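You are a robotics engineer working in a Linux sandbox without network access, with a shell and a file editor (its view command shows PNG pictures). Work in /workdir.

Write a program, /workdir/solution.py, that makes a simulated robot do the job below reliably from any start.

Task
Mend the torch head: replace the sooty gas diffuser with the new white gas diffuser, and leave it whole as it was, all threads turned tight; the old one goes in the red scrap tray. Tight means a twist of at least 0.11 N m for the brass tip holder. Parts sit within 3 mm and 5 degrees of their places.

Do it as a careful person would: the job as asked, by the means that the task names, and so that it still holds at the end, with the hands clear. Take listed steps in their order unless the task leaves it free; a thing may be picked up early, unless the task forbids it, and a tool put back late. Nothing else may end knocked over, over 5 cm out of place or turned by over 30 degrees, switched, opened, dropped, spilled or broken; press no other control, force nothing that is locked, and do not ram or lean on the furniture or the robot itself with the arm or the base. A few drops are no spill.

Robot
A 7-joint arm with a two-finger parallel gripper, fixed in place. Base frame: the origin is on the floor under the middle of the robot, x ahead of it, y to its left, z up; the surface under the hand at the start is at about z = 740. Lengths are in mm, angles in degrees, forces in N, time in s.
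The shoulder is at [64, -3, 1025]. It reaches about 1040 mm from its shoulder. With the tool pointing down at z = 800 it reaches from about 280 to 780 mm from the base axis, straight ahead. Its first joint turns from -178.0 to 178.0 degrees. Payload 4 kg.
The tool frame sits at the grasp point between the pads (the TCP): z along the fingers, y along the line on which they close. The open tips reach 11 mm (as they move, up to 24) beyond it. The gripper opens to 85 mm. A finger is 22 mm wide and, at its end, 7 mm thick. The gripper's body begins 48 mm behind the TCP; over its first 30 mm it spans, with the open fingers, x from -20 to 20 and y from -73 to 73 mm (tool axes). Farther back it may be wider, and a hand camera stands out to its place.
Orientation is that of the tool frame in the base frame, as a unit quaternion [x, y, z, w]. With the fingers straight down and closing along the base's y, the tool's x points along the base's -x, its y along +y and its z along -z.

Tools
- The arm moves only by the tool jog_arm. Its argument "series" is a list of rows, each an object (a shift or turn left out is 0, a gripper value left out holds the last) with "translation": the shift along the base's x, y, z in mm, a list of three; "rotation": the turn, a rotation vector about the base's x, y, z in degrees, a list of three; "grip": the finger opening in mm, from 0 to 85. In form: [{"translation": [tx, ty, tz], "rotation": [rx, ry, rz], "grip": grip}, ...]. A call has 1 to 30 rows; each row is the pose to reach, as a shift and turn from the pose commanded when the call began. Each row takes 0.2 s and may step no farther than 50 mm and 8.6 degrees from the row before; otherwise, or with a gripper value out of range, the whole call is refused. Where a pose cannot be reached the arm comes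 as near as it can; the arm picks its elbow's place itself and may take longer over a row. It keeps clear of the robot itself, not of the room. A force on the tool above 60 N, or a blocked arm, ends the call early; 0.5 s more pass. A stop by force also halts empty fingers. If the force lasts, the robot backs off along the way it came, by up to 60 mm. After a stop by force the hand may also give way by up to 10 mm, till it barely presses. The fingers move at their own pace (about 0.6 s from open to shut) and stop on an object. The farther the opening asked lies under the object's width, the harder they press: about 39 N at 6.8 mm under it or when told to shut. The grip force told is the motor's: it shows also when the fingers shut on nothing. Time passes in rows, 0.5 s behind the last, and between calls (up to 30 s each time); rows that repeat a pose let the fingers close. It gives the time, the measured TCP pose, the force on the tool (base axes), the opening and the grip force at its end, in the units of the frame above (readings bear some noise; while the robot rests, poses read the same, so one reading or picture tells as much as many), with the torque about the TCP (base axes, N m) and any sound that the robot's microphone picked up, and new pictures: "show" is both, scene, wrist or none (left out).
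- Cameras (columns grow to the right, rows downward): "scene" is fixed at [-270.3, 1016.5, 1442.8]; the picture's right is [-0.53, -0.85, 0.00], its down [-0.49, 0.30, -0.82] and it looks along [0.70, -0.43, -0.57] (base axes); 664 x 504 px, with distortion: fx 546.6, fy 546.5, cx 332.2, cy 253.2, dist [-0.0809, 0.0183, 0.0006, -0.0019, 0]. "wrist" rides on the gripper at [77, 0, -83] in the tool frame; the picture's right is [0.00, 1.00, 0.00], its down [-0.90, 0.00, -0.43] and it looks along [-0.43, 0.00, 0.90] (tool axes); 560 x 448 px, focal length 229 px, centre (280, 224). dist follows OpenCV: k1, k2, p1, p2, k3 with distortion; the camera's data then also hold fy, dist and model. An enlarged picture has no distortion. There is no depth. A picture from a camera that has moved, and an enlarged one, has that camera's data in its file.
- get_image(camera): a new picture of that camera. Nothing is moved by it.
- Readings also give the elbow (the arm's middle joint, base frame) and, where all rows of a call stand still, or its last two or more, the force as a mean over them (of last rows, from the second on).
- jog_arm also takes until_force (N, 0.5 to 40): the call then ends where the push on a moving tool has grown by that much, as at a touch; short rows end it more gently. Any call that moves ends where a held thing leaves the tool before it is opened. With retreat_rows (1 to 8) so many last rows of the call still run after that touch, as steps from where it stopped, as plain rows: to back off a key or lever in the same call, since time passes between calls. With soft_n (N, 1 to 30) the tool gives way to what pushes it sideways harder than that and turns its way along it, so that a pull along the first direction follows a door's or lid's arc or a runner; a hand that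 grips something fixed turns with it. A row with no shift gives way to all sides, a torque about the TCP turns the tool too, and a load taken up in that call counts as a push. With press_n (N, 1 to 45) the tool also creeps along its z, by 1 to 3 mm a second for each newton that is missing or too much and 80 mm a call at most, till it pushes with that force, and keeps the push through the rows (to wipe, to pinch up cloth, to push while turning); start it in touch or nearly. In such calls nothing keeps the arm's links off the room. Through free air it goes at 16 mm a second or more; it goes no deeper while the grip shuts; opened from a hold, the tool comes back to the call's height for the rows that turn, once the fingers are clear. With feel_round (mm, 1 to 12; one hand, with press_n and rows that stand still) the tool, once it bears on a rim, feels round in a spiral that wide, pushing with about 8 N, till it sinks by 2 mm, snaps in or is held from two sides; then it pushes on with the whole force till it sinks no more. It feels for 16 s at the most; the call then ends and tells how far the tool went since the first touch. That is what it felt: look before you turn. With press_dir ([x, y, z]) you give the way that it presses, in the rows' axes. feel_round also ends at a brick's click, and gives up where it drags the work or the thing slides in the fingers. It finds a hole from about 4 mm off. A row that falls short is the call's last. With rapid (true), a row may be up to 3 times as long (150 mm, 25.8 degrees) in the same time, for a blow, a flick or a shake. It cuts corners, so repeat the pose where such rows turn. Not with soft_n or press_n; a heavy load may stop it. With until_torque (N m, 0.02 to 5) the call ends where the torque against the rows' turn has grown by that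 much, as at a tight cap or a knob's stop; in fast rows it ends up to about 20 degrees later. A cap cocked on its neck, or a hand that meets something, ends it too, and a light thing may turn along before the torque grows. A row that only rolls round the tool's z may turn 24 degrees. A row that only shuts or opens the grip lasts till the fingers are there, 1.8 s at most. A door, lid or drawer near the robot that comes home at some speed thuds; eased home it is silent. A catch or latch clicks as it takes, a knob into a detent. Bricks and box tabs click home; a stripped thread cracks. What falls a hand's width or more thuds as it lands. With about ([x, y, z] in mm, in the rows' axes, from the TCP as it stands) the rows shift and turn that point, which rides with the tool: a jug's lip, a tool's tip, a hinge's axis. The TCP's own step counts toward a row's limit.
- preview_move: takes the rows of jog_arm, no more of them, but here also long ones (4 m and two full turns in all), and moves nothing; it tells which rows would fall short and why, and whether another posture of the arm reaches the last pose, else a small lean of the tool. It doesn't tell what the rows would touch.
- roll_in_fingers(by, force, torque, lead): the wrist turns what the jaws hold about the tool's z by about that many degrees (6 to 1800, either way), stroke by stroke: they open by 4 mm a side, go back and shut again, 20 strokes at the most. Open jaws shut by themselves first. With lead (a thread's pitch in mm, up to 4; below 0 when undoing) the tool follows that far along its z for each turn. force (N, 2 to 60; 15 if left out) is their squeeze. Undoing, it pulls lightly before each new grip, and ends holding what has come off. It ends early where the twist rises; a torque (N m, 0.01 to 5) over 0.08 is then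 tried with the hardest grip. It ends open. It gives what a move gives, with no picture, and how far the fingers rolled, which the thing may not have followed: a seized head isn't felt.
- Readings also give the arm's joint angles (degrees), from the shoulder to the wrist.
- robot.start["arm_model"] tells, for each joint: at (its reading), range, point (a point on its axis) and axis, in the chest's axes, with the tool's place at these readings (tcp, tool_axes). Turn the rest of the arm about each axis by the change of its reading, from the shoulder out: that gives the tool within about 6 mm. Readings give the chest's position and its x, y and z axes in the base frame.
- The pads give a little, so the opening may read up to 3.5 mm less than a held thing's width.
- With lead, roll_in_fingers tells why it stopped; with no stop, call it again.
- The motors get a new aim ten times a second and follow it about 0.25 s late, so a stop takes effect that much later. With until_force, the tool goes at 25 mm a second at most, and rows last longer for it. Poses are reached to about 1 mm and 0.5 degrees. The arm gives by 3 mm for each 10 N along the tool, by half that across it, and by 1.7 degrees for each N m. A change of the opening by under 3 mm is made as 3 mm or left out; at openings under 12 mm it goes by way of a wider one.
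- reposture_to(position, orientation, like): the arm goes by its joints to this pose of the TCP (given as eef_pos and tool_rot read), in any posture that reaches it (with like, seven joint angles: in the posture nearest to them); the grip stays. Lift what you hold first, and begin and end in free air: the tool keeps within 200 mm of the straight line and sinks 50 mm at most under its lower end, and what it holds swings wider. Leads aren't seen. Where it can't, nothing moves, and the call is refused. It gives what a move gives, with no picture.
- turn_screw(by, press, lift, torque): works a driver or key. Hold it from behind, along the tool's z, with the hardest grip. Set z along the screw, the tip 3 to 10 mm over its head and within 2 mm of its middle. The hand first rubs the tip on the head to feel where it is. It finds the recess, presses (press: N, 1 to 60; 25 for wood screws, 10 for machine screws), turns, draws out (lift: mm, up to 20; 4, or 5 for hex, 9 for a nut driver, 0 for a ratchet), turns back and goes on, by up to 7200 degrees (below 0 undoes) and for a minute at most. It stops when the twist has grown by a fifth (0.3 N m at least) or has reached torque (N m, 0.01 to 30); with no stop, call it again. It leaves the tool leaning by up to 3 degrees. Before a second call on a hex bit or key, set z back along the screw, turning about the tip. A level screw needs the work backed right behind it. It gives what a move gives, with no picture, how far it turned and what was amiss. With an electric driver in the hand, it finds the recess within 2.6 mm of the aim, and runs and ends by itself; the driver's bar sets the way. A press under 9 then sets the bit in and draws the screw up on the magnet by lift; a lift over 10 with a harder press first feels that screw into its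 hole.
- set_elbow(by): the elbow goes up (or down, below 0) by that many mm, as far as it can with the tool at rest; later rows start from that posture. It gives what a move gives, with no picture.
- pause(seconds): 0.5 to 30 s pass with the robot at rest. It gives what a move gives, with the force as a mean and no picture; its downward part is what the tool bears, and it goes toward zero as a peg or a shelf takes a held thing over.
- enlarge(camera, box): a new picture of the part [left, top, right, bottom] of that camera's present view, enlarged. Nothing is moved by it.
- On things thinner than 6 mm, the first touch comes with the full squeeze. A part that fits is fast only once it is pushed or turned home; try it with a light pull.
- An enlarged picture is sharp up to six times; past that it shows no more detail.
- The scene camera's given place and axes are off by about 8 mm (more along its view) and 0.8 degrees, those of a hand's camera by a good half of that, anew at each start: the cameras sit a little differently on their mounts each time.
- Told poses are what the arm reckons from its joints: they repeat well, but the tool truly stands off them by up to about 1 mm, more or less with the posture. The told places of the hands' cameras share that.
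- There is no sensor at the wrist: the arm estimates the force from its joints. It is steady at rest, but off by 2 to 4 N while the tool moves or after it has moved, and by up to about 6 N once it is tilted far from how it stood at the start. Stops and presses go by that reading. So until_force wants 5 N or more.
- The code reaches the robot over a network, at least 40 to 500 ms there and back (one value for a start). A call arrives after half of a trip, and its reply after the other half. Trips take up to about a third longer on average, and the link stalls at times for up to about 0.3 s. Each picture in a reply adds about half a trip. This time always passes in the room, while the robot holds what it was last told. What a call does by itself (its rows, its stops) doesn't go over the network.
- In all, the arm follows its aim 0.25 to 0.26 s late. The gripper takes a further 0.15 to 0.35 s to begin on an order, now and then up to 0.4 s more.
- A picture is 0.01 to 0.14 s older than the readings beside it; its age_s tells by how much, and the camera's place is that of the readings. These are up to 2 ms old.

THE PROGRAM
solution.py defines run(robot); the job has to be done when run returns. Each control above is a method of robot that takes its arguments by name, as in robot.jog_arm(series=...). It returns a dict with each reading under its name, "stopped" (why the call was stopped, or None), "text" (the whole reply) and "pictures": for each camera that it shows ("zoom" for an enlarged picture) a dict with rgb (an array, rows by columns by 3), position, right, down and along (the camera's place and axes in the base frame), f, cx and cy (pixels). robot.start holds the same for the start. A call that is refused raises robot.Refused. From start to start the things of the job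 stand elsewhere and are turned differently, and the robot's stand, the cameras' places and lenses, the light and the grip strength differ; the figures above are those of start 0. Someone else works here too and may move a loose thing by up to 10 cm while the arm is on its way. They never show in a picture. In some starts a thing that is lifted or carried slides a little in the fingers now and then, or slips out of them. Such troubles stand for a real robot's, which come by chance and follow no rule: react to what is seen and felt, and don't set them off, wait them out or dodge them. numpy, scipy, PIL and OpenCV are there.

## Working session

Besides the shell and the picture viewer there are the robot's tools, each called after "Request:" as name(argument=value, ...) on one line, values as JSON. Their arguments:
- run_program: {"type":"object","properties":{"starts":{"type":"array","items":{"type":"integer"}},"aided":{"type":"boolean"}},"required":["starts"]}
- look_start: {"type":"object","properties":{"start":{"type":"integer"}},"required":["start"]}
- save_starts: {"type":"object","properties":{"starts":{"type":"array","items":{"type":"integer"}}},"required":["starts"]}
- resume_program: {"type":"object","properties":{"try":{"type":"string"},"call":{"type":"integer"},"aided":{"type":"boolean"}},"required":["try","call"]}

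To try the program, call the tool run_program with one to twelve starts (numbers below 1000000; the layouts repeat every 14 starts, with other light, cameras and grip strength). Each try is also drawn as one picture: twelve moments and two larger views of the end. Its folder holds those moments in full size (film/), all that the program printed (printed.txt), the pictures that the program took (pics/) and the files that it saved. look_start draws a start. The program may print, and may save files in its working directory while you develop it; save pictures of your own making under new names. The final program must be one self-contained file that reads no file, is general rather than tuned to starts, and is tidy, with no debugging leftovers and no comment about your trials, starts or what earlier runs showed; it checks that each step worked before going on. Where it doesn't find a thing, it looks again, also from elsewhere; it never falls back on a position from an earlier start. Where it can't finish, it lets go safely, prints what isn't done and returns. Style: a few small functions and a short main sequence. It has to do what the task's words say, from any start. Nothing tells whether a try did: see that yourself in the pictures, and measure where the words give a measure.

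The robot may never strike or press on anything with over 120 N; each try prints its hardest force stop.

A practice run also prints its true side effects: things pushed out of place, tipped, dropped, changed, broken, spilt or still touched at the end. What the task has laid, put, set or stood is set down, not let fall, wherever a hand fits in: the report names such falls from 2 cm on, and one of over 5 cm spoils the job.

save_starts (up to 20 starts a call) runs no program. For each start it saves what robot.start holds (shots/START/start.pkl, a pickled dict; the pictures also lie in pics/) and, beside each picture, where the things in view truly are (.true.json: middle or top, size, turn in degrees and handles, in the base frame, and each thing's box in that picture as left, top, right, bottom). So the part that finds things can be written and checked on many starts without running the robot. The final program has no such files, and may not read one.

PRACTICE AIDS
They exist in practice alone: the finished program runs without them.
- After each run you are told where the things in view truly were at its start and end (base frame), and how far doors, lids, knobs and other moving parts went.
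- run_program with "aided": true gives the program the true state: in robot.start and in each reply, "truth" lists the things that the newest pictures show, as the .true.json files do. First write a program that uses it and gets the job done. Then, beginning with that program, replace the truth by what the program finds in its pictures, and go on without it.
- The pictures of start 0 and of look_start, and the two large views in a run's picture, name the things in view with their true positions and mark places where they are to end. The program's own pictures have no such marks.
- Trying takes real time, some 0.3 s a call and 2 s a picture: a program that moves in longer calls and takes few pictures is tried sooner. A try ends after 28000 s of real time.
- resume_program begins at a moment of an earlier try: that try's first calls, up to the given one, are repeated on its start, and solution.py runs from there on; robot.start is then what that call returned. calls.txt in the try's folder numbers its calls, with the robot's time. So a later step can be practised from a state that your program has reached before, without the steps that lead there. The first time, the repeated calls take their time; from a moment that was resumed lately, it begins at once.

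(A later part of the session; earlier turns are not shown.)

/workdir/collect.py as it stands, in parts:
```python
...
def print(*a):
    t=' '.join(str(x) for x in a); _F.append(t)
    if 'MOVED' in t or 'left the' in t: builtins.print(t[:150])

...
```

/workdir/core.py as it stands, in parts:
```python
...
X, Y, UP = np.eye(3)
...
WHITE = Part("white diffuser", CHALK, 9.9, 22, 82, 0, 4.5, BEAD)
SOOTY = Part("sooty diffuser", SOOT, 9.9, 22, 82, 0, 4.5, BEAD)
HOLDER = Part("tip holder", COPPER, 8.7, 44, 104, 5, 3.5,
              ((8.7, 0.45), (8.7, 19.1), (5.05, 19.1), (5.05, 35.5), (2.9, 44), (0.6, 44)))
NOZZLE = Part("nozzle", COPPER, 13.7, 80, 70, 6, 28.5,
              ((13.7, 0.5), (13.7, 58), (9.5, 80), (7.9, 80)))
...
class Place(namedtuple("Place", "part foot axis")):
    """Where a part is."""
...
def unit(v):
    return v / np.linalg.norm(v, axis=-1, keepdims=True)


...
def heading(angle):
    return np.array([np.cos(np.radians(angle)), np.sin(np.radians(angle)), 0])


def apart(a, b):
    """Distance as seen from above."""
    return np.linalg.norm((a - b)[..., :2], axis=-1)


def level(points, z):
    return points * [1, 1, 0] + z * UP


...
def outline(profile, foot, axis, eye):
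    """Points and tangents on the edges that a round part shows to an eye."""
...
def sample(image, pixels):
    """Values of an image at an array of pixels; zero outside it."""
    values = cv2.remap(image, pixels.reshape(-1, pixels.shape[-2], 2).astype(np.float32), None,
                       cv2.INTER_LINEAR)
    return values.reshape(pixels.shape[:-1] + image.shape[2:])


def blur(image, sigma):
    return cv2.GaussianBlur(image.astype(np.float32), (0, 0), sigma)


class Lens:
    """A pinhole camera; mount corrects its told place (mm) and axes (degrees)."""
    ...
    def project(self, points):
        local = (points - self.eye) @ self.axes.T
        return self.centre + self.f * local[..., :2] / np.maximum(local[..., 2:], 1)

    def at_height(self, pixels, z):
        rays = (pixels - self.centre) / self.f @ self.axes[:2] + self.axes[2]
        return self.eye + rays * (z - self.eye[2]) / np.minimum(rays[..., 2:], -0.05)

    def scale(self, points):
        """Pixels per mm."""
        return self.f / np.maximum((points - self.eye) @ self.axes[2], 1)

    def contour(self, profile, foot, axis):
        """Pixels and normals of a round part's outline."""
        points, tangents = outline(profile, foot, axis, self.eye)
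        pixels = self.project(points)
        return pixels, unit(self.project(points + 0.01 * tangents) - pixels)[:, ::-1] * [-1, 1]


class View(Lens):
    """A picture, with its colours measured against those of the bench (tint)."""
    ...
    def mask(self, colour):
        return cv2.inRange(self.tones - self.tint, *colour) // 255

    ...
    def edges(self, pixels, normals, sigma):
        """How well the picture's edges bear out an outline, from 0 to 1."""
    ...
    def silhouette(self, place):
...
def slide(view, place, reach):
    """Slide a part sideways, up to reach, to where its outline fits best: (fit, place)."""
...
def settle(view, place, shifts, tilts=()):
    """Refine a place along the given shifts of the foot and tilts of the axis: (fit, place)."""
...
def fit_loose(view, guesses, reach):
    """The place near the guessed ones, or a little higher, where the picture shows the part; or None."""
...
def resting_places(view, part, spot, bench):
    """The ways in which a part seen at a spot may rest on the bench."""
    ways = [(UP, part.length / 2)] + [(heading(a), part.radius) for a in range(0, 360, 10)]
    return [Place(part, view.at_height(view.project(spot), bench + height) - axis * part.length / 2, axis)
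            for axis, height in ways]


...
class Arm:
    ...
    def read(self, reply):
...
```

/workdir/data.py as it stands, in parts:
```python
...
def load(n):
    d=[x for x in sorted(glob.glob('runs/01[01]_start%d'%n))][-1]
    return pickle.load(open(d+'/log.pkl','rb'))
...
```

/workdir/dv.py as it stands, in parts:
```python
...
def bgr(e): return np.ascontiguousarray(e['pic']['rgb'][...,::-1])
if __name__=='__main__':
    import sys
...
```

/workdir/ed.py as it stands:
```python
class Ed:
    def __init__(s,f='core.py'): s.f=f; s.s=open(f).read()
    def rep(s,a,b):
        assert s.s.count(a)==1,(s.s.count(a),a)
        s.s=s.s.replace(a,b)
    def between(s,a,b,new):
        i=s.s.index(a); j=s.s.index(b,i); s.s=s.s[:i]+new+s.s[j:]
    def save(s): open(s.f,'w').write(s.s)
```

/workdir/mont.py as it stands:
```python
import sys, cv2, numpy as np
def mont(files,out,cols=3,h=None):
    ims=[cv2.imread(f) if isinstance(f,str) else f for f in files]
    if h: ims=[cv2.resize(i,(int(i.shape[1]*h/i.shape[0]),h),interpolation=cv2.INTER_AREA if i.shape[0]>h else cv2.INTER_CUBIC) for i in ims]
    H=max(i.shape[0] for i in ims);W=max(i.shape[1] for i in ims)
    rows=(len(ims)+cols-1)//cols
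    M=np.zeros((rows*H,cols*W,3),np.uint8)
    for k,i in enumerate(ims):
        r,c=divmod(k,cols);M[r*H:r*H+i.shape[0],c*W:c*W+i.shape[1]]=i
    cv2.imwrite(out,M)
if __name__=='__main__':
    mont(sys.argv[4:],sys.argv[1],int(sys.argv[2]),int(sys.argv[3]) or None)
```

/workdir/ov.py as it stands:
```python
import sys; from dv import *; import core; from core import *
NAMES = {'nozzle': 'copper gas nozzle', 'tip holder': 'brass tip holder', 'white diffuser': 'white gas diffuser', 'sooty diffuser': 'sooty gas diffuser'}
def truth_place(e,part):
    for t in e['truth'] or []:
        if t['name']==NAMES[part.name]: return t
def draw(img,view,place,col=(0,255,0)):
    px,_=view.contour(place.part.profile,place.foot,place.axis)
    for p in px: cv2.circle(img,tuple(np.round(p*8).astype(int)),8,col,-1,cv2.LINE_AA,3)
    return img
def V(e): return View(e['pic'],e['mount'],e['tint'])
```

```bash
cd /workdir && cat > samples.py <<'E'
import glob,re
from ov import *
PARTS={p.name:p for p in (NOZZLE,HOLDER,SOOTY,WHITE)}
def samples(pat='runs/022_*'):
    out=[]
    for d in sorted(glob.glob(pat)):
        l=L(d)
        for line in open(d+'/log.txt'):
            m=re.match(r'SAMPLE (.*) (\d+) \[(.*)\]',line)
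            if m:
                part=PARTS[m[1]]; i=int(m[2])-1; torch=np.array(m[3].split(),float)
                es=[l[i]]+[e for e in l[i+1:i+4] if e['cam']=='zoom' and e['who'][-3]=='main']
                t=None
                for e in es: t=t or truth_place(e,part)
                if t and len(es)==4: out.append(dict(run=d[5:],part=part,es=es,torch=torch,t=t))
    return out
E
python3 - <<'E'
from samples import *
S=samples(); ims=[]
for k,s in enumerate(S):
    c=np.array(s['t']['centre']); print(k,s['run'],s['part'].name,(c-s['torch']).round(),s['t']['tilt'])
    if apart(c,s['torch'])<85 and not (s['t']['tilt']==90):
        ims+= [bgr(e) for e in s['es'][1:3]]
mont(ims,'v/a.png',6,260)
E
```

```text
0 022_start14 nozzle [ 96. -54.  13.] 90
1 022_start14 tip holder [-126.  -15.    8.] 90
2 022_start14 sooty diffuser [-26.  51.   9.] 90
3 022_start14 white diffuser [-93. -89.   9.] 90
4 022_start15 nozzle [ -3.   2. 119.] 3
5 022_start15 white diffuser [-102.  179.    9.] 90
6 022_start16 tip holder [-42.  80.   8.] 90
7 022_start16 white diffuser [-20. -17.  18.] 0
8 022_start17 nozzle [ 218. -103.   13.] 90
9 022_start17 tip holder [133.  32.   8.] 90
10 022_start17 sooty diffuser [  7. -23.  18.] 0
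11 022_start17 white diffuser [-126.   86.   10.] 0
12 022_start18 nozzle [-74.  28.  15.] 99
13 022_start18 tip holder [ 15. -48.  11.] 81
14 022_start18 sooty diffuser [-36. -89.   9.] 90
15 022_start19 nozzle [-34.   4.  48.] 0
16 022_start19 tip holder [-53. 103.   9.] 90
17 022_start19 sooty diffuser [-24. 193.  10.] 90
18 022_start19 white diffuser [-27.  76.  10.] 90
19 022_start20 tip holder [  3. -28.  29.] 0
20 022_start20 sooty diffuser [-106.  107.   10.] 180
21 022_start21 sooty diffuser [  5. -31.  18.] 0
22 022_start21 white diffuser [-212. -129.    8.] 90
23 022_start22 nozzle [  23. -170.   13.] 90
24 022_start22 white diffuser [-29.  -7.  18.] 0
25 022_start23 nozzle [  0.   0. 120.] 1
26 022_start24 nozzle [-64. 179.  14.] 90
27 022_start24 tip holder [123.  75.   9.] 90
28 022_start24 sooty diffuser [-248.    1.   10.] 90
29 022_start24 white diffuser [-22.  20.  19.] 0
30 022_start25 nozzle [-25.  19.  47.] 0
31 022_start25 sooty diffuser [-13. -32.  18.] 0
32 022_start25 white diffuser [177. 102.  10.] 0
```

View /workdir/v/a.png

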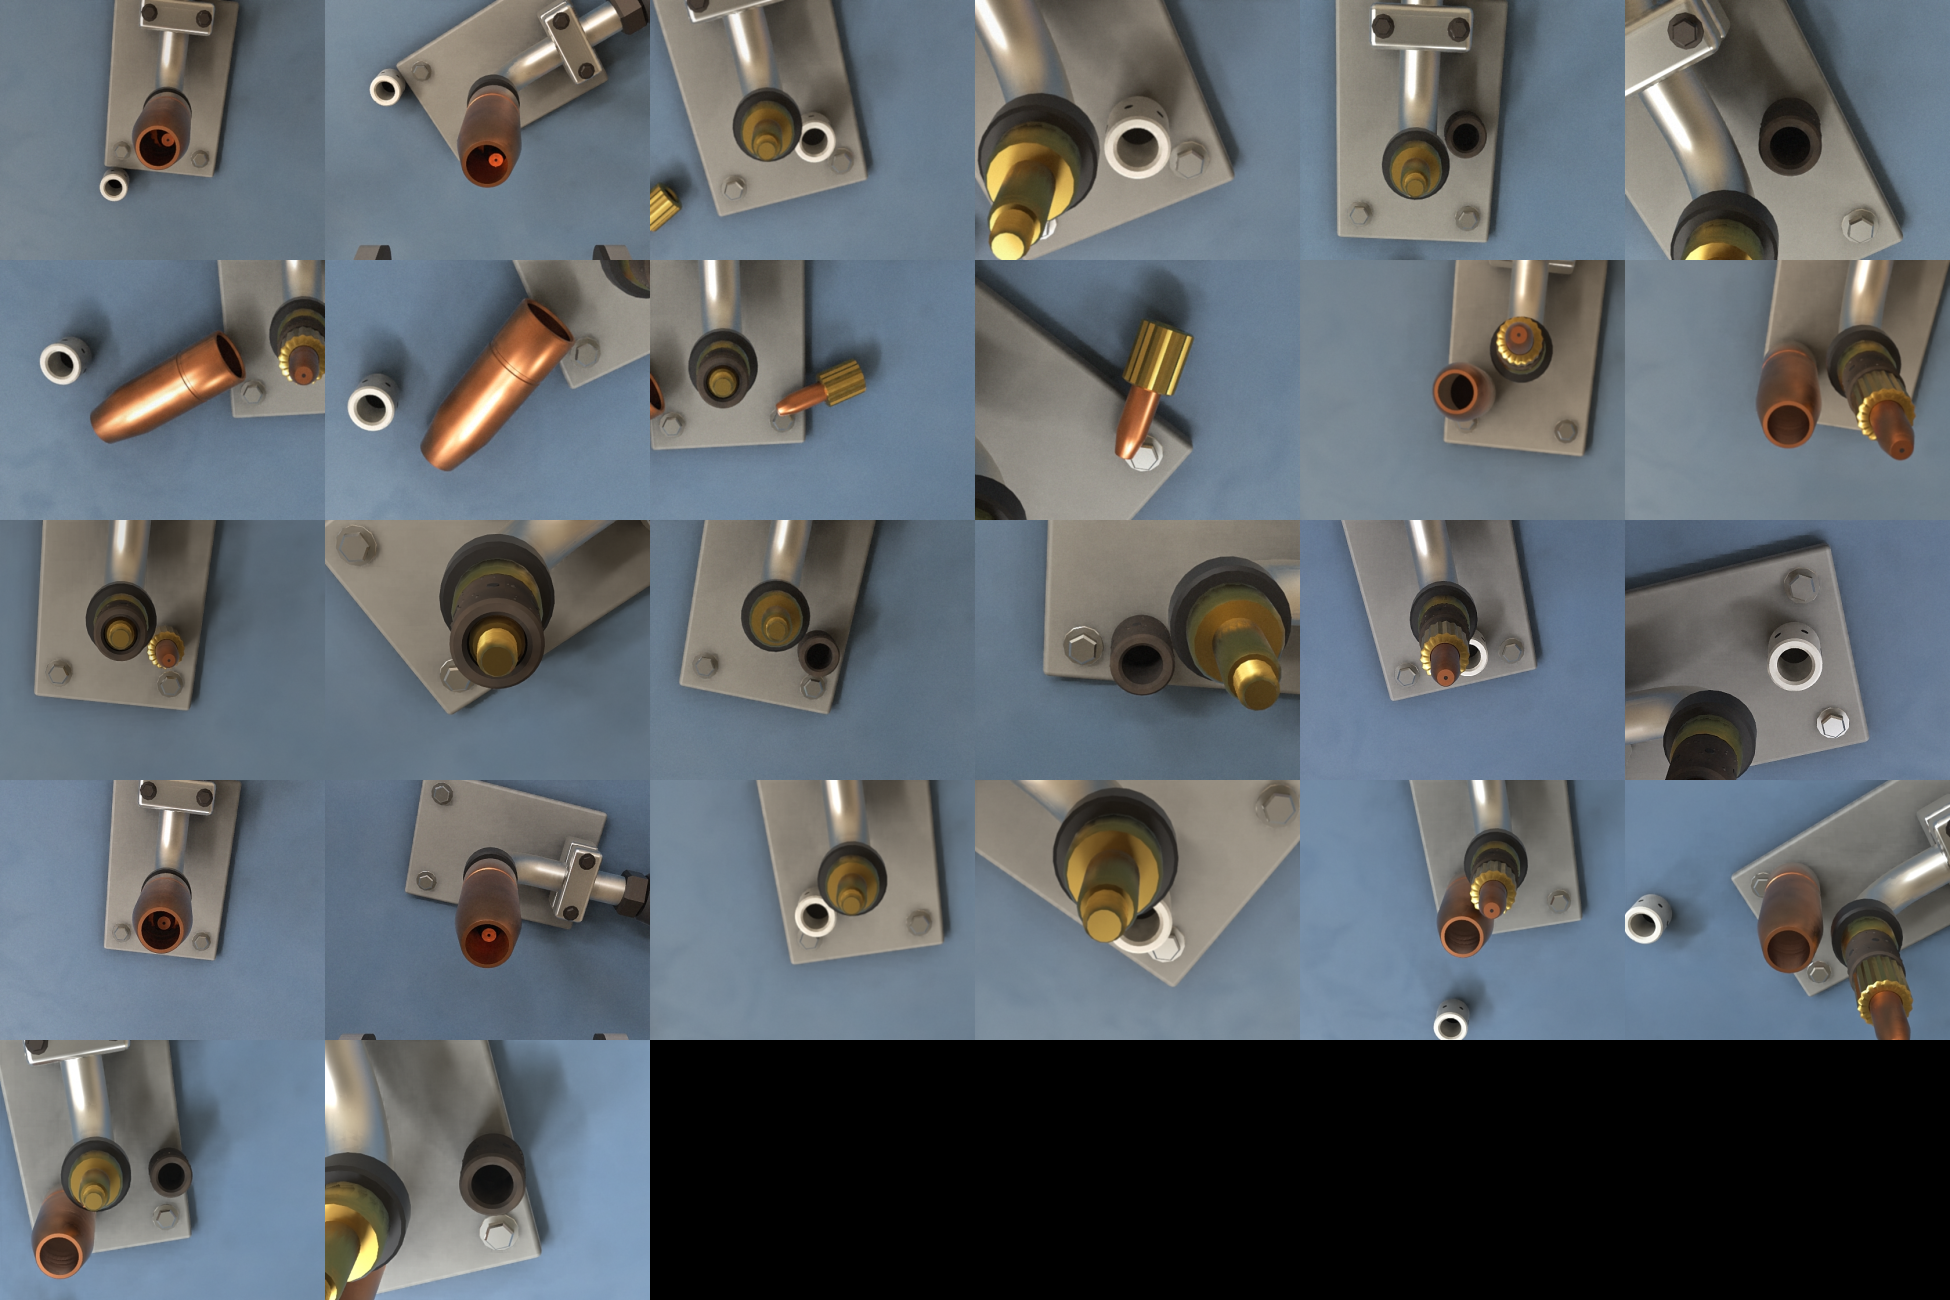

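```bash
cd /workdir && python3 - <<'E'
from ed import Ed
e=Ed()
e.between('def outline(','def hand_points','''def outline(profile, foot, axis, eye):
    """Points and tangents on the edges that a round part shows to an eye."""
    u = unit(np.cross(axis, np.cross(eye - foot + [1e-3, 2e-3, 0], axis)))
    v = np.cross(axis, u)
    out, over = (eye - foot) @ u, (eye - foot) @ axis
    faces = np.diff(profile, axis=0)
    walls = [(*corner, *face) for corner, face in zip(profile, faces) if face[1] > 3]
    points, tangents = [], []
    for i, (r, h) in enumerate(profile):
        beside = unit(faces[max(i - 1, 0):i + 1])
        if len(beside) == 1 or beside[0] @ beside[1] < 0.9:
            phi = np.linspace(0, 2 * np.pi, int(12 + 4 * r), endpoint=False)[:, None] + 0.05
            phi = phi[(beside[:, 1] * (out * np.cos(phi) - r) > beside[:, 0] * (over - h)).any(1)]
            points.append(h * axis + r * (np.cos(phi) * u + np.sin(phi) * v))
            tangents.append(np.cos(phi) * v - np.sin(phi) * u)
    for r, h, dr, dh in walls:
        cos = (r + dr * (over - h) / dh) / out
        t = (np.arange(dh // 1.5)[:, None] + 0.5) / (dh // 1.5)
        for side in (v, -v) if abs(cos) < 1 else ():
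            radial = cos * u + np.sqrt(1 - cos * cos) * side
            points.append((h + dh * t) * axis + (r + dr * t) * radial)
            tangents.append(np.tile(dh * axis + dr * radial, (len(t), 1)))
    points, tangents = np.vstack(points), np.vstack(tangents)
    rays = points + unit(eye - foot - points) * np.array([2, 5, 10, 18])[:, None, None]
    heights, radii = rays @ axis, np.linalg.norm(np.cross(rays, axis), axis=-1)
    shown = np.ones(len(points), bool)
    for r, h, dr, dh in walls:
        t = (heights - h) / dh
        shown &= ~((t > 0) & (t < 1) & (radii < r + dr * t - 0.3)).any(0)
    return foot + points[shown], unit(tangents[shown])


''')
e.save()
E
python3 - <<'E'
from samples import *
S=samples(); ims=[]
def ring(v,p,h,rs):
    side=(1 if h>5 else -1)
    return [(round(float(r),1),round(float(v.edges(*v.contour(((r+0.001,h),(r,h))[::side],p.foot,p.axis),0.15*v.scale(p.foot))),2)) for r in rs]
for k,j in ((12,2),(12,3),(13,2),(13,3),(1,2),(1,3),(6,2),(6,3),(9,2),(9,3),(0,2),(0,3),(26,2),(26,3)):
    s=S[k]; e=s['es'][j]; v=V(e); c=np.array(s['t']['centre']); part=s['part']
    best=sorted((slide(v,g,6) for g in resting_places(v,part,c,e['bench'])),key=lambda s:-s[0])[0]
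    f,p=settle(v,best[1],[X,Y,UP],[np.cross(UP,best[1].axis)*2/part.length,UP*6/part.length])
    facing=unit(v.eye-p.foot)@-p.axis
    print(k,j,part.name,round(f,2),(p.middle-c).round(1),p.axis.round(2),round(facing,2))
    if facing>0.15: print(sorted(ring(v,p,0.4,np.arange(3,part.radius+0.5,0.2)),key=lambda r:-r[1])[:8])
    ims.append(draw(bgr(e).copy(),v,p))
l=L('021_start11'); e=l[59]; v=V(e)
c=np.array([568.,-97,768]); best=(0,)
for a in range(0,360,10):
    ax=heading(a)*np.sin(np.radians(148))+UP*np.cos(np.radians(148))
    r=slide(v,Place(HOLDER,c-22*ax,ax),5)
    if r[0]>best[0]: best=r
f,p=settle(v,best[1],[X,Y,UP],[X/20,Y/20]); print(f,p.axis,sorted(ring(v,p,0.4,np.arange(3,9,0.2)),key=lambda r:-r[1])[:8]); ims.append(draw(bgr(e).copy(),v,p))
mont(ims,'v/a.png',5,320)
E
```

```text
12 2 nozzle 0.48 [ 1.4 -1.2 -1.6] [-0.94  0.35  0.01] 0.06
12 3 nozzle 0.47 [ 0.5  0.  -1.9] [-0.95  0.32 -0.05] -0.13
13 2 tip holder 0.48 [ 0.9 -1.3  1. ] [-0.89  0.44  0.14] 0.07
13 3 tip holder 0.45 [ 0.4 -1.8 -0.4] [-0.89  0.45  0.03] -0.08
1 2 tip holder 0.56 [0.9 0.2 1.7] [-0.97  0.24 -0.02] 0.11
1 3 tip holder 0.56 [ 0.7 -0.   0.8] [-0.97  0.24 -0.01] -0.01
6 2 tip holder 0.38 [1.2 0.2 0.8] [-0.5   0.87 -0.  ] 0.02
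6 3 tip holder 0.48 [0.4 0.2 0.6] [-0.44  0.9   0.  ] -0.17
9 2 tip holder 0.37 [ 0.5 -0.4 -0.5] [ 0.64  0.77 -0.03] 0.18
[(3.2, 0.1), (4.6, 0.1), (4.8, 0.1), (3.0, 0.09), (3.4, 0.09), (5.0, 0.09), (5.2, 0.09), (3.6, 0.08)]
9 3 tip holder 0.45 [ 0.5 -0.7  0.3] [0.65 0.76 0.02] -0.17
0 2 nozzle 0.36 [ 3.4 -3.7  4.3] [-0.75 -0.66  0.1 ] -0.15
0 3 nozzle 0.43 [ 0.4 -1.5  1.2] [-0.76 -0.65  0.07] -0.27
26 2 nozzle 0.38 [ 3.6 -3.4 -1.4] [-0.66 -0.75 -0.03] -0.29
26 3 nozzle 0.42 [ 2.7 -3.1  1.4] [0.69 0.73 0.04] -0.11
0.41357687454630043 [ 0.01027223 -0.52904897 -0.84852912] [(5.4, 0.82), (5.6, 0.73), (5.2, 0.65), (4.0, 0.45), (5.8, 0.45), (8.6, 0.45), (4.2, 0.42), (5.0, 0.42)]
```

View /workdir/v/a.png

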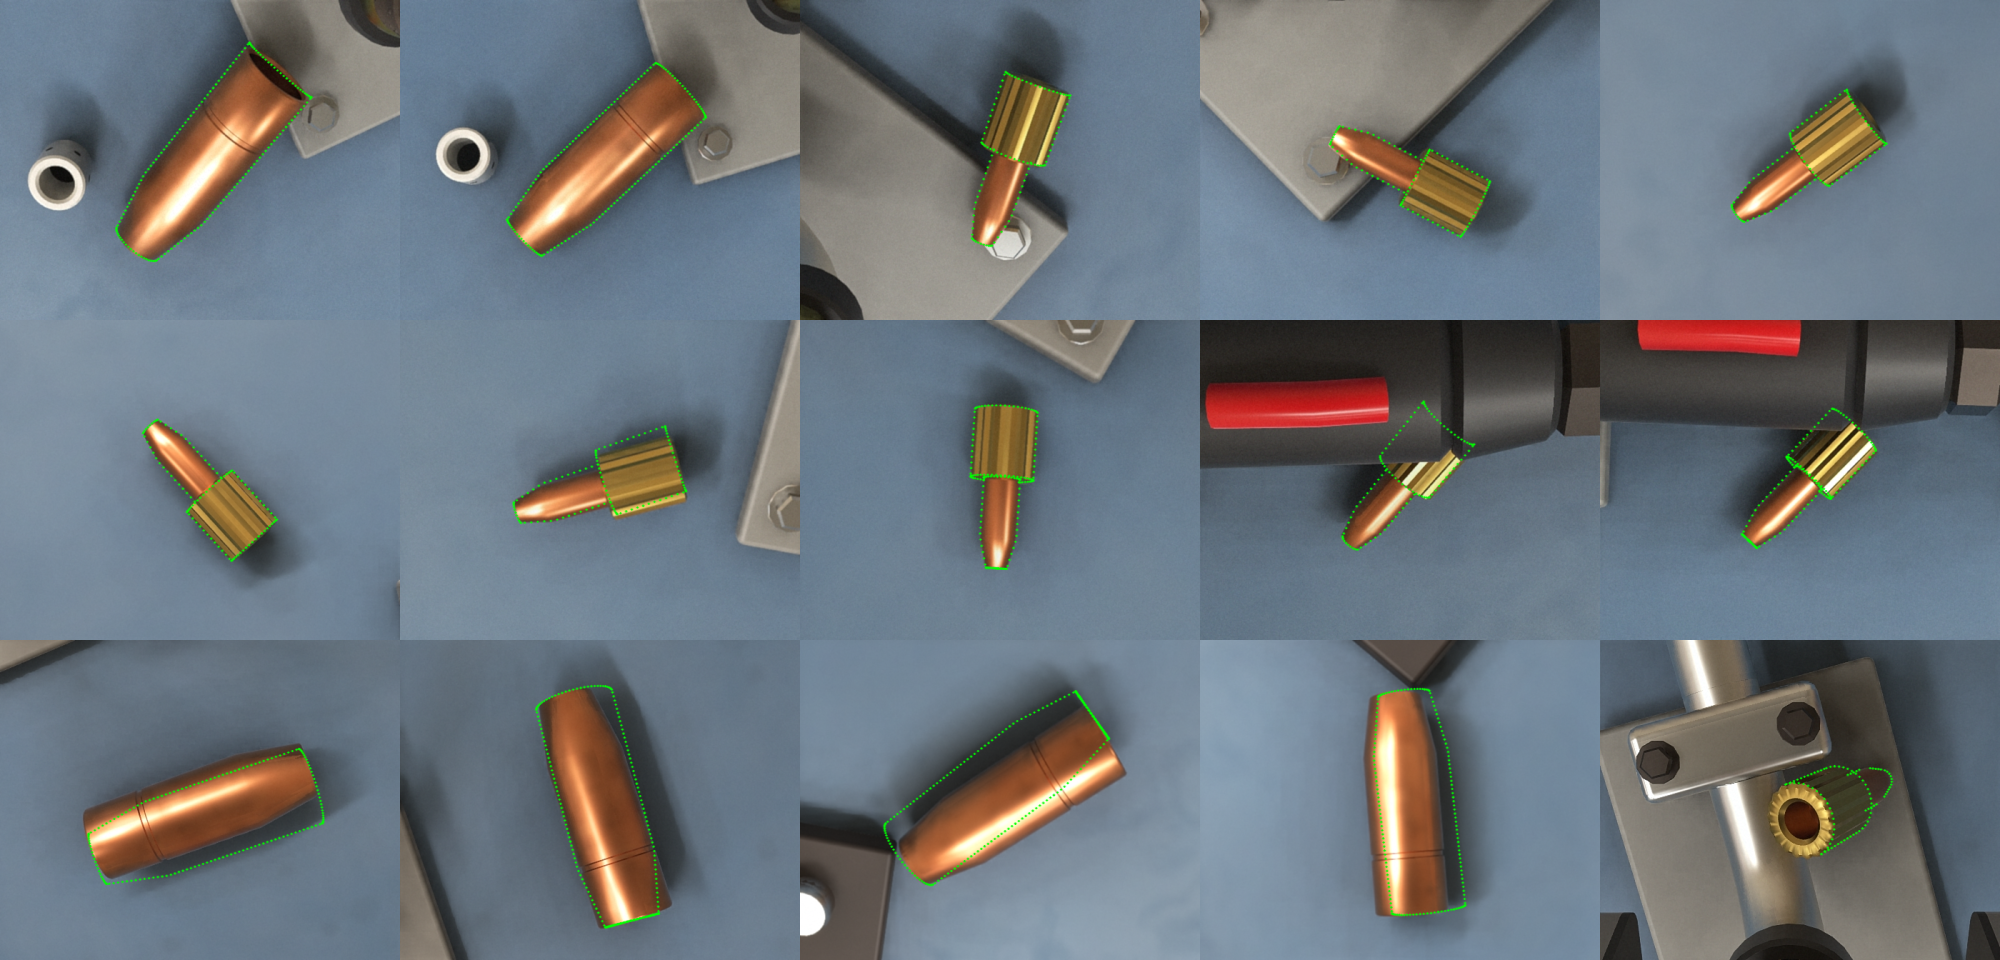

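```bash
cd /workdir && nproc && cat data.py && cat > bench_build.py <<'E'
import glob,pickle,sys
from ov import *
items=[]
for d in sorted(glob.glob('runs/0[12]*')+glob.glob('runs/0[3-9]*')):
    if int(d[5:8])<17: continue
    try: l=L(d)
    except Exception as ex: continue
    torch=None
    for t in l[0]['truth'] or []:
        if t['name']=='copper gas nozzle' and t['centre'][2]>830: torch=np.array(t['centre'])
    if torch is None: continue
    for i,e in enumerate(l):
        if e['cam']!='zoom' or not e['truth'] or e['bench'] is None or 'find_torch' in e['who'] or 'inspect_torch' in e['who']: continue
        v=Lens(e['pic'],e['mount']); near=[]
        for part in (NOZZLE,HOLDER,SOOTY,WHITE):
            t=truth_place(e,part)
            if t and 735<t['centre'][2]<800:
                c=np.array(t['centre']); px=v.project(c)
                if np.linalg.norm(px-[280,224])/v.scale(c)<18 and 60<px[0]<500 and 60<px[1]<390: near.append((part,t))
        e=dict(e); e['pic']=dict(e['pic']); e['pic']['rgb']=cv2.imencode('.png',e['pic']['rgb'])[1]
        items.append(dict(run=d[5:],i=i,e=e,near=[(p.name,t) for p,t in near],torch=torch,close='search' not in e['who']))
pickle.dump(items,open('bench.pkl','wb'))
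print(len(items),sum(bool(it['near']) for it in items))
E
python3 bench_build.py
```

```text
2
import pickle,glob,numpy as np,cv2
from mont import mont
def load(n):
    d=[x for x in sorted(glob.glob('runs/01[01]_start%d'%n))][-1]
    return pickle.load(open(d+'/log.pkl','rb'))
def bgr(e): return np.ascontiguousarray(e['pic']['rgb'][...,::-1])
441 301
```

```bash
cd /workdir && cat > bench.py <<'E'
import pickle,sys,os,time
os.environ['OMP_NUM_THREADS']='1'; os.environ['OPENBLAS_NUM_THREADS']='1'
from ov import *
import multiprocessing as mp
cv2.setNumThreads(1)
PARTS={p.name:p for p in (NOZZLE,HOLDER,SOOTY,WHITE)}
ITEMS=pickle.load(open('bench.pkl','rb'))
def view(it):
    e=it['e']; p=dict(e['pic']); p['rgb']=cv2.imdecode(p['rgb'],1); return View(p,e['mount'],e['tint'])
REC=[]
_cred=core.credible
def cred(v,fit,p,*a):
    s=v.silhouette(p)>0
    REC.append((fit,v.mask(p.part.colour)[s].mean() if s.any() else 0,p)); return _cred(v,fit,p,*a)
core.credible=cred
def one(job):
    k,name,true=job; it=ITEMS[k]; v=view(it); part=getattr(core,{'nozzle':'NOZZLE','tip holder':'HOLDER','sooty diffuser':'SOOTY','white diffuser':'WHITE'}[name]); REC.clear()
    rng=np.random.default_rng(k); b=it['e']['bench']
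    if true:
        t=dict(it['near'])[name]; c=np.array(t['centre']); spot=c+rng.uniform(-1,1,3)*[1,1,0]*(4+part.length/10)
    else: t=None; spot=v.at_height(v.centre*0+[280,224],b+part.radius)
    t0=time.time()
    p=core.fit_loose(v,core.resting_places(v,part,spot,b),8+part.length/6)
    best=max(REC,key=lambda r:r[0])
    return dict(k=k,name=name,true=true,p=p,best=best,t=t,dt=time.time()-t0)
def jobs(step=1):
    J=[]
    for k,it in enumerate(ITEMS):
        for n,t in it['near']:
            lying=60<t['tilt']<120
            if lying or t['centre'][2]>PARTS[n].length/2+743 or k%3==0: J.append((k,n,True))
        if not it['near'] and k%2==0: J+= [(k,n,False) for n in PARTS]
    return J[::step]
def go(step=1,show=True):
    with mp.Pool(2) as P: R=P.map(one,jobs(step),4)
    bad=[]
    for n in PARTS:
        for lying in (False,True):
            rs=[r for r in R if r['true'] and r['name']==n and (60<r['t']['tilt']<120)==lying]
            if not rs: continue
            err=np.array([apart(r['p'].middle,np.array(r['t']['centre'])) if r['p'] else np.nan for r in rs])
            wrong=[r for r,e in zip(rs,err) if not e<(3 if r['t']['centre'][2]<PARTS[n].length/2+743 or ITEMS[r['k']]['close'] else 5) or r['p'].upright==lying]
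            ok=[r for r in rs if not any(r is w for w in wrong)]; bad+=wrong
            print('%-15s %s n %3d missed %2d wrong %2d err %.2f fit min %.2f p10 %.2f med %.2f col min %.2f  dt %.1f'%(n,'lying' if lying else 'up   ',len(rs),np.isnan(err).sum(),len(wrong)-np.isnan(err).sum(),np.nanmedian(err),*np.percentile([r['best'][0] for r in ok] or [0],[0,10,50]),min([r['best'][1] for r in ok] or [0]),np.mean([r['dt'] for r in rs])))
        fs=[r for r in R if not r['true'] and r['name']==n]
        print('      false: n',len(fs),'accepted',sum(r['p'] is not None for r in fs),'top',[(round(float(r['best'][0]),2),round(float(r['best'][1]),2)) for r in sorted([r for r in fs if r['best'][1]>0.1],key=lambda r:-r['best'][0])[:7]])
        bad+=[r for r in fs if r['p'] is not None]
    if show and bad:
        ims=[]
        for r in bad[:32]:
            v=view(ITEMS[r['k']]); im=draw(np.ascontiguousarray(v.rgb[...,::-1]),v,r['best'][2],(0,255,0) if r['p'] else (0,0,255))
            cv2.putText(im,'%d %s %s %.2f %.2f'%(r['k'],r['name'][:5],'T' if r['true'] else 'F',r['best'][0],r['best'][1]),(5,30),0,1,(255,255,255),2); ims.append(im)
        mont(ims,'v/a.png',8,190)
    return R
if __name__=='__main__': go(int(sys.argv[1]))
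E
time python3 bench.py 1
```

```text
nozzle          up    n  11 missed  0 wrong  1 err 0.93 fit min 0.50 p10 0.54 med 0.57 col min 0.36  dt 1.0
nozzle          lying n  23 missed  6 wrong  0 err 1.06 fit min 0.44 p10 0.44 med 0.51 col min 0.76  dt 1.0
      false: n 72 accepted 3 top [(0.54, 0.29), (0.53, 0.69), (0.5, 0.53), (0.42, 0.31), (0.41, 0.27), (0.37, 0.23), (0.37, 0.3)]
tip holder      up    n  26 missed 15 wrong  4 err 1.33 fit min 0.51 p10 0.55 med 0.59 col min 0.62  dt 0.7
tip holder      lying n  64 missed  3 wrong  0 err 0.70 fit min 0.43 p10 0.45 med 0.51 col min 0.66  dt 0.7
      false: n 72 accepted 3 top [(0.48, 0.75), (0.47, 0.73), (0.43, 0.31), (0.39, 0.22), (0.39, 0.39), (0.38, 0.34), (0.37, 0.43)]
sooty diffuser  up    n  19 missed  0 wrong  0 err 1.04 fit min 0.51 p10 0.51 med 0.54 col min 0.39  dt 0.7
sooty diffuser  lying n  14 missed  0 wrong  0 err 1.03 fit min 0.46 p10 0.48 med 0.52 col min 0.31  dt 0.7
      false: n 72 accepted 6 top [(0.56, 0.56), (0.49, 0.15), (0.49, 0.57), (0.49, 0.57), (0.45, 0.62), (0.45, 0.29), (0.41, 0.18)]
white diffuser  up    n  38 missed  2 wrong  1 err 0.72 fit min 0.57 p10 0.64 med 0.69 col min 0.42  dt 0.7
white diffuser  lying n  18 missed  1 wrong  0 err 0.65 fit min 0.50 p10 0.52 med 0.60 col min 0.44  dt 0.7
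      false: n 72 accepted 3 top [(0.53, 0.24), (0.46, 0.41), (0.46, 0.98), (0.42, 0.14), (0.41, 0.51), (0.37, 0.35), (0.35, 0.58)]
real	3m23.867s
user	6m31.036s
sys	0m9.755s
```

View /workdir/v/a.png

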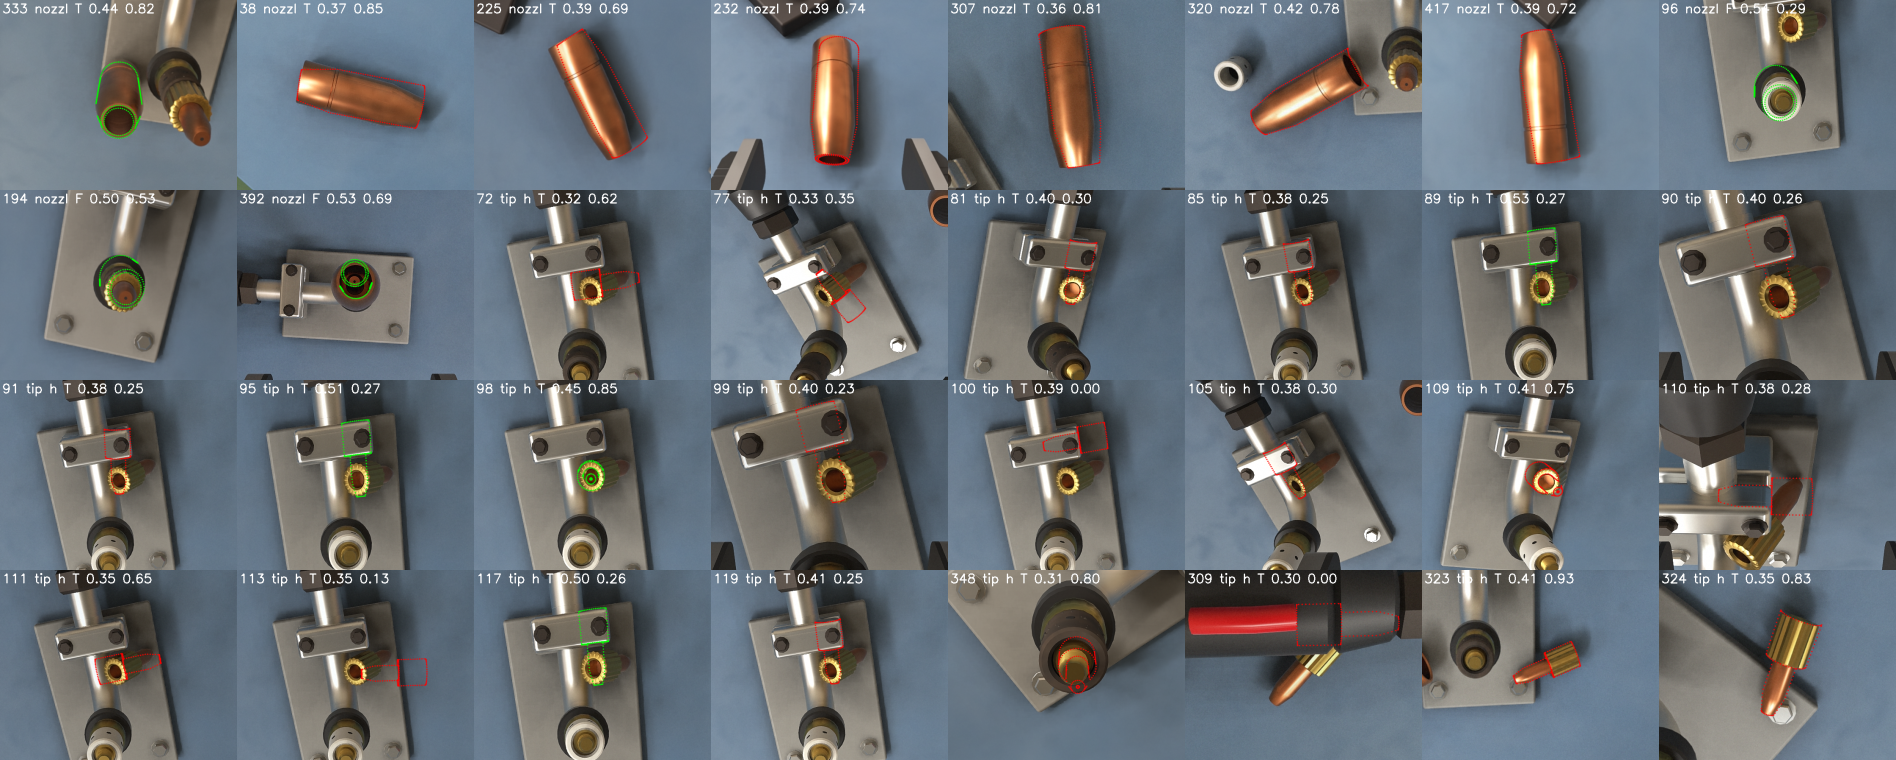

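```bash
cd /workdir && python3 - <<'E'
import re
s=open('bench.py').read()
s=s.replace("            if lying or t['centre'][2]>PARTS[n].length/2+743 or k%3==0: J.append((k,n,True))","            if t['tilt']==148 or k in (348,309): continue\n            if lying and (n!='tip holder' or k%2==0 or k>280) or t['centre'][2]>PARTS[n].length/2+743 or k%4==0: J.append((k,n,True))")
s=s.replace("if not it['near'] and k%2==0: J+= [(k,n,False) for n in PARTS]","if not it['near'] and k%4==0 and not head(it): J+= [(k,n,False) for n in PARTS]")
s=s.replace("def jobs(","def head(it):\n    v=Lens(it['e']['pic'],it['e']['mount']); c=it['torch']\n    return min(np.linalg.norm(v.project(level(c,z))-[280,224])/v.scale(c) for z in (790,820,850,880))<18\ndef jobs(")
open('bench.py','w').write(s)
E
cat > var.py <<'E'
import sys; from bench import *
def mk(feat,c):
    def edges(self, pixels, normals, sigma):
        sigma = round(max(sigma, 0.8), 1)
        if sigma not in self.tensors:
            smooth = blur(feat(self), sigma)
            gx, gy = (cv2.Sobel(smooth, -1, *d, scale=sigma / 8) for d in ((1, 0), (0, 1)))
            self.tensors[sigma] = np.dstack([(a * b).sum(2) for a, b in ((gx, gx), (gx, gy), (gy, gy))])
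        xx, xy, yy = np.moveaxis(sample(self.tensors[sigma], pixels), -1, 0)
        nx, ny = normals.T
        across = xx * nx * nx + 2 * xy * nx * ny + yy * ny * ny
        strength = np.maximum(np.sqrt(abs(across)) - np.sqrt(abs(xx + yy - across)), 0)
        return (strength / (strength + c)).mean(-1)
    View.edges=edges
def slide2(view, place, reach):
    scale = view.scale(place.middle)
    steps = np.arange(-reach, reach + 0.1, 1.0) * scale
    shifts = np.stack(np.meshgrid(steps, steps), -1).reshape(-1, 1, 2)
    pixels, normals = view.contour(place.part.profile, place.foot, place.axis)
    fits = view.edges(pixels + shifts, normals, 0.7 * scale)
    inside=np.argwhere(view.silhouette(place))[:, ::-1]
    if len(inside): fits=fits+W*sample(view.mask(place.part.colour), inside[::len(inside)//150+1] + shifts).mean(-1)
    middle = view.at_height(view.project(place.middle) + shifts[fits.argmax(), 0], place.middle[2])
    return fits.max(), place._replace(foot=place.foot + middle - place.middle)
m=sys.argv[1]
if 'c' in m: mk(lambda s: s.tones*np.float32([1.5,1,0.7]),0.05)
if 'd' in m: mk(lambda s: s.tones*np.float32([1,1,1]),0.05)
if 'r' in m: W=1; core.slide=slide2
print(m); go()
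E
(time python3 var.py r; cp v/a.png v/r.png;  python3 var.py c; cp v/a.png v/c.png;  python3 var.py cr; cp v/a.png v/cr.png) 2>&1
```

```text
r
nozzle          up    n  11 missed  0 wrong  1 err 1.03 fit min 0.54 p10 0.54 med 0.58 col min 0.27  dt 1.3
nozzle          lying n  23 missed  3 wrong  0 err 1.13 fit min 0.45 p10 0.47 med 0.54 col min 0.78  dt 1.3
      false: n 29 accepted 0 top [(0.37, 0.12), (0.29, 0.34), (0.27, 0.14), (0.24, 0.23), (0.22, 0.9), (0.22, 0.24), (0.21, 0.12)]
tip holder      up    n   4 missed  0 wrong  0 err 0.95 fit min 0.51 p10 0.53 med 0.59 col min 0.64  dt 1.0
tip holder      lying n  38 missed  2 wrong  0 err 0.73 fit min 0.43 p10 0.45 med 0.51 col min 0.66  dt 1.0
      false: n 29 accepted 0 top [(0.33, 0.12), (0.27, 0.21), (0.23, 0.7), (0.23, 0.17), (0.23, 0.53), (0.22, 0.25), (0.21, 0.17)]
sooty diffuser  up    n  20 missed  0 wrong  0 err 1.03 fit min 0.51 p10 0.52 med 0.54 col min 0.39  dt 0.9
sooty diffuser  lying n  14 missed  0 wrong  0 err 1.03 fit min 0.46 p10 0.48 med 0.52 col min 0.31  dt 0.9
      false: n 29 accepted 0 top [(0.39, 0.3), (0.39, 0.7), (0.37, 0.71), (0.28, 0.47), (0.27, 1.0), (0.22, 0.16), (0.18, 0.82)]
white diffuser  up    n  32 missed  2 wrong  1 err 0.87 fit min 0.57 p10 0.64 med 0.69 col min 0.31  dt 0.9
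white diffuser  lying n  18 missed  1 wrong  0 err 0.65 fit min 0.50 p10 0.52 med 0.60 col min 0.44  dt 0.9
      false: n 29 accepted 1 top [(0.46, 0.98), (0.41, 0.51), (0.35, 0.58), (0.24, 0.63), (0.24, 0.35), (0.19, 0.34)]

real	2m23.464s
user	4m37.400s
sys	0m4.409s
c
nozzle          up    n  11 missed  2 wrong  0 err 1.04 fit min 0.52 p10 0.54 med 0.60 col min 0.28  dt 1.0
nozzle          lying n  23 missed  0 wrong  0 err 1.03 fit min 0.51 p10 0.57 med 0.64 col min 0.77  dt 0.9
      false: n 29 accepted 0 top [(0.46, 0.13), (0.4, 0.83), (0.26, 0.12), (0.26, 0.88), (0.23, 0.91), (0.2, 0.68)]
tip holder      up    n   4 missed  0 wrong  0 err 0.67 fit min 0.63 p10 0.64 med 0.68 col min 0.64  dt 0.8
tip holder      lying n  38 missed  0 wrong  1 err 0.79 fit min 0.54 p10 0.56 med 0.63 col min 0.66  dt 0.7
      false: n 29 accepted 0 top [(0.4, 0.12), (0.39, 0.39), (0.35, 0.13), (0.32, 0.56), (0.28, 0.16), (0.2, 0.55), (0.2, 0.32)]
sooty diffuser  up    n  20 missed  0 wrong  0 err 0.95 fit min 0.46 p10 0.48 med 0.59 col min 0.40  dt 0.7
sooty diffuser  lying n  14 missed  0 wrong  0 err 1.01 fit min 0.47 p10 0.50 med 0.53 col min 0.31  dt 0.7
      false: n 29 accepted 1 top [(0.48, 0.53), (0.41, 0.43), (0.4, 0.41), (0.39, 0.17), (0.38, 0.72), (0.38, 0.17), (0.36, 0.31)]
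white diffuser  up    n  32 missed  3 wrong  1 err 0.85 fit min 0.47 p10 0.50 med 0.59 col min 0.30  dt 0.7
white diffuser  lying n  18 missed  1 wrong  0 err 0.72 fit min 0.45 p10 0.46 med 0.52 col min 0.44  dt 0.7
      false: n 29 accepted 1 top [(0.42, 0.94), (0.38, 0.5), (0.33, 0.57), (0.32, 0.55)]
cr
nozzle          up    n  11 missed  1 wrong  0 err 1.06 fit min 0.52 p10 0.55 med 0.60 col min 0.28  dt 1.2
nozzle          lying n  23 missed  0 wrong  0 err 1.08 fit min 0.56 p10 0.59 med 0.65 col min 0.78  dt 1.2
      false: n 29 accepted 0 top [(0.4, 0.83), (0.37, 0.13), (0.27, 0.12), (0.27, 0.22), (0.26, 0.22), (0.25, 0.98), (0.21, 0.67)]
tip holder      up    n   4 missed  0 wrong  0 err 0.67 fit min 0.63 p10 0.64 med 0.68 col min 0.64  dt 0.9
tip holder      lying n  38 missed  0 wrong  1 err 0.79 fit min 0.54 p10 0.57 med 0.63 col min 0.66  dt 0.9
      false: n 29 accepted 0 top [(0.4, 0.12), (0.35, 0.13), (0.3, 0.91), (0.28, 0.25), (0.27, 0.53), (0.27, 0.17), (0.25, 0.98)]
sooty diffuser  up    n  20 missed  0 wrong  0 err 0.94 fit min 0.46 p10 0.48 med 0.59 col min 0.40  dt 0.8
sooty diffuser  lying n  14 missed  0 wrong  0 err 1.02 fit min 0.47 p10 0.50 med 0.53 col min 0.31  dt 0.8
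      false: n 29 accepted 0 top [(0.41, 0.43), (0.4, 0.45), (0.38, 0.72), (0.31, 0.5), (0.3, 1.0), (0.28, 0.16), (0.28, 0.51)]
white diffuser  up    n  32 missed  4 wrong  1 err 0.84 fit min 0.47 p10 0.53 med 0.59 col min 0.30  dt 0.8
white diffuser  lying n  18 missed  1 wrong  0 err 0.72 fit min 0.45 p10 0.46 med 0.52 col min 0.44  dt 0.8
      false: n 29 accepted 1 top [(0.42, 0.94), (0.38, 0.51), (0.33, 0.57), (0.31, 0.59), (0.18, 0.4), (0.12, 0.39)]
```

```bash
cd /workdir && sed -i "s/^if 'r' in m/if 'm' in m: mk(lambda s: np.dstack([np.sqrt(s.rgb.mean(2)+4)*1.4, s.tones[...,:2]*[12,8]]),0.4)\nif 'r' in m/" var.py && python3 var.py mr; cp v/a.png v/mr.png; python3 -c "
import cv2,numpy as np
a=[cv2.imread('v/%s.png'%n) for n in ('cr','mr')]; w=max(i.shape[1] for i in a)
cv2.imwrite('v/a.png',np.vstack([np.pad(i,((0,5),(0,w-i.shape[1]),(0,0))) for i in a]))"
```

```text
mr
nozzle          up    n  11 missed  0 wrong  0 err 1.06 fit min 0.56 p10 0.59 med 0.63 col min 0.28  dt 1.2
nozzle          lying n  23 missed  0 wrong  0 err 1.12 fit min 0.57 p10 0.60 med 0.66 col min 0.78  dt 1.2
      false: n 29 accepted 0 top [(0.4, 0.83), (0.38, 0.12), (0.31, 0.23), (0.27, 0.22), (0.27, 0.12), (0.26, 0.14), (0.25, 0.98)]
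tip holder      up    n   4 missed  0 wrong  0 err 0.91 fit min 0.65 p10 0.66 med 0.70 col min 0.64  dt 1.0
tip holder      lying n  38 missed  0 wrong  1 err 0.73 fit min 0.55 p10 0.58 med 0.64 col min 0.66  dt 0.9
      false: n 29 accepted 0 top [(0.41, 0.12), (0.35, 0.13), (0.3, 0.91), (0.28, 0.53), (0.28, 0.25), (0.27, 0.17), (0.25, 0.98)]
sooty diffuser  up    n  20 missed  0 wrong  0 err 0.94 fit min 0.48 p10 0.51 med 0.61 col min 0.40  dt 0.8
sooty diffuser  lying n  14 missed  0 wrong  0 err 1.01 fit min 0.48 p10 0.51 med 0.54 col min 0.31  dt 0.8
      false: n 29 accepted 1 top [(0.42, 0.41), (0.41, 0.43), (0.4, 0.69), (0.39, 0.72), (0.33, 0.5), (0.33, 0.5), (0.3, 1.0)]
white diffuser  up    n  32 missed  2 wrong  1 err 0.85 fit min 0.53 p10 0.60 med 0.67 col min 0.31  dt 0.8
white diffuser  lying n  18 missed  1 wrong  0 err 0.63 fit min 0.50 p10 0.52 med 0.58 col min 0.44  dt 0.8
      false: n 29 accepted 1 top [(0.44, 0.94), (0.41, 0.51), (0.35, 0.56), (0.31, 0.65), (0.21, 0.37), (0.13, 0.32)]
```

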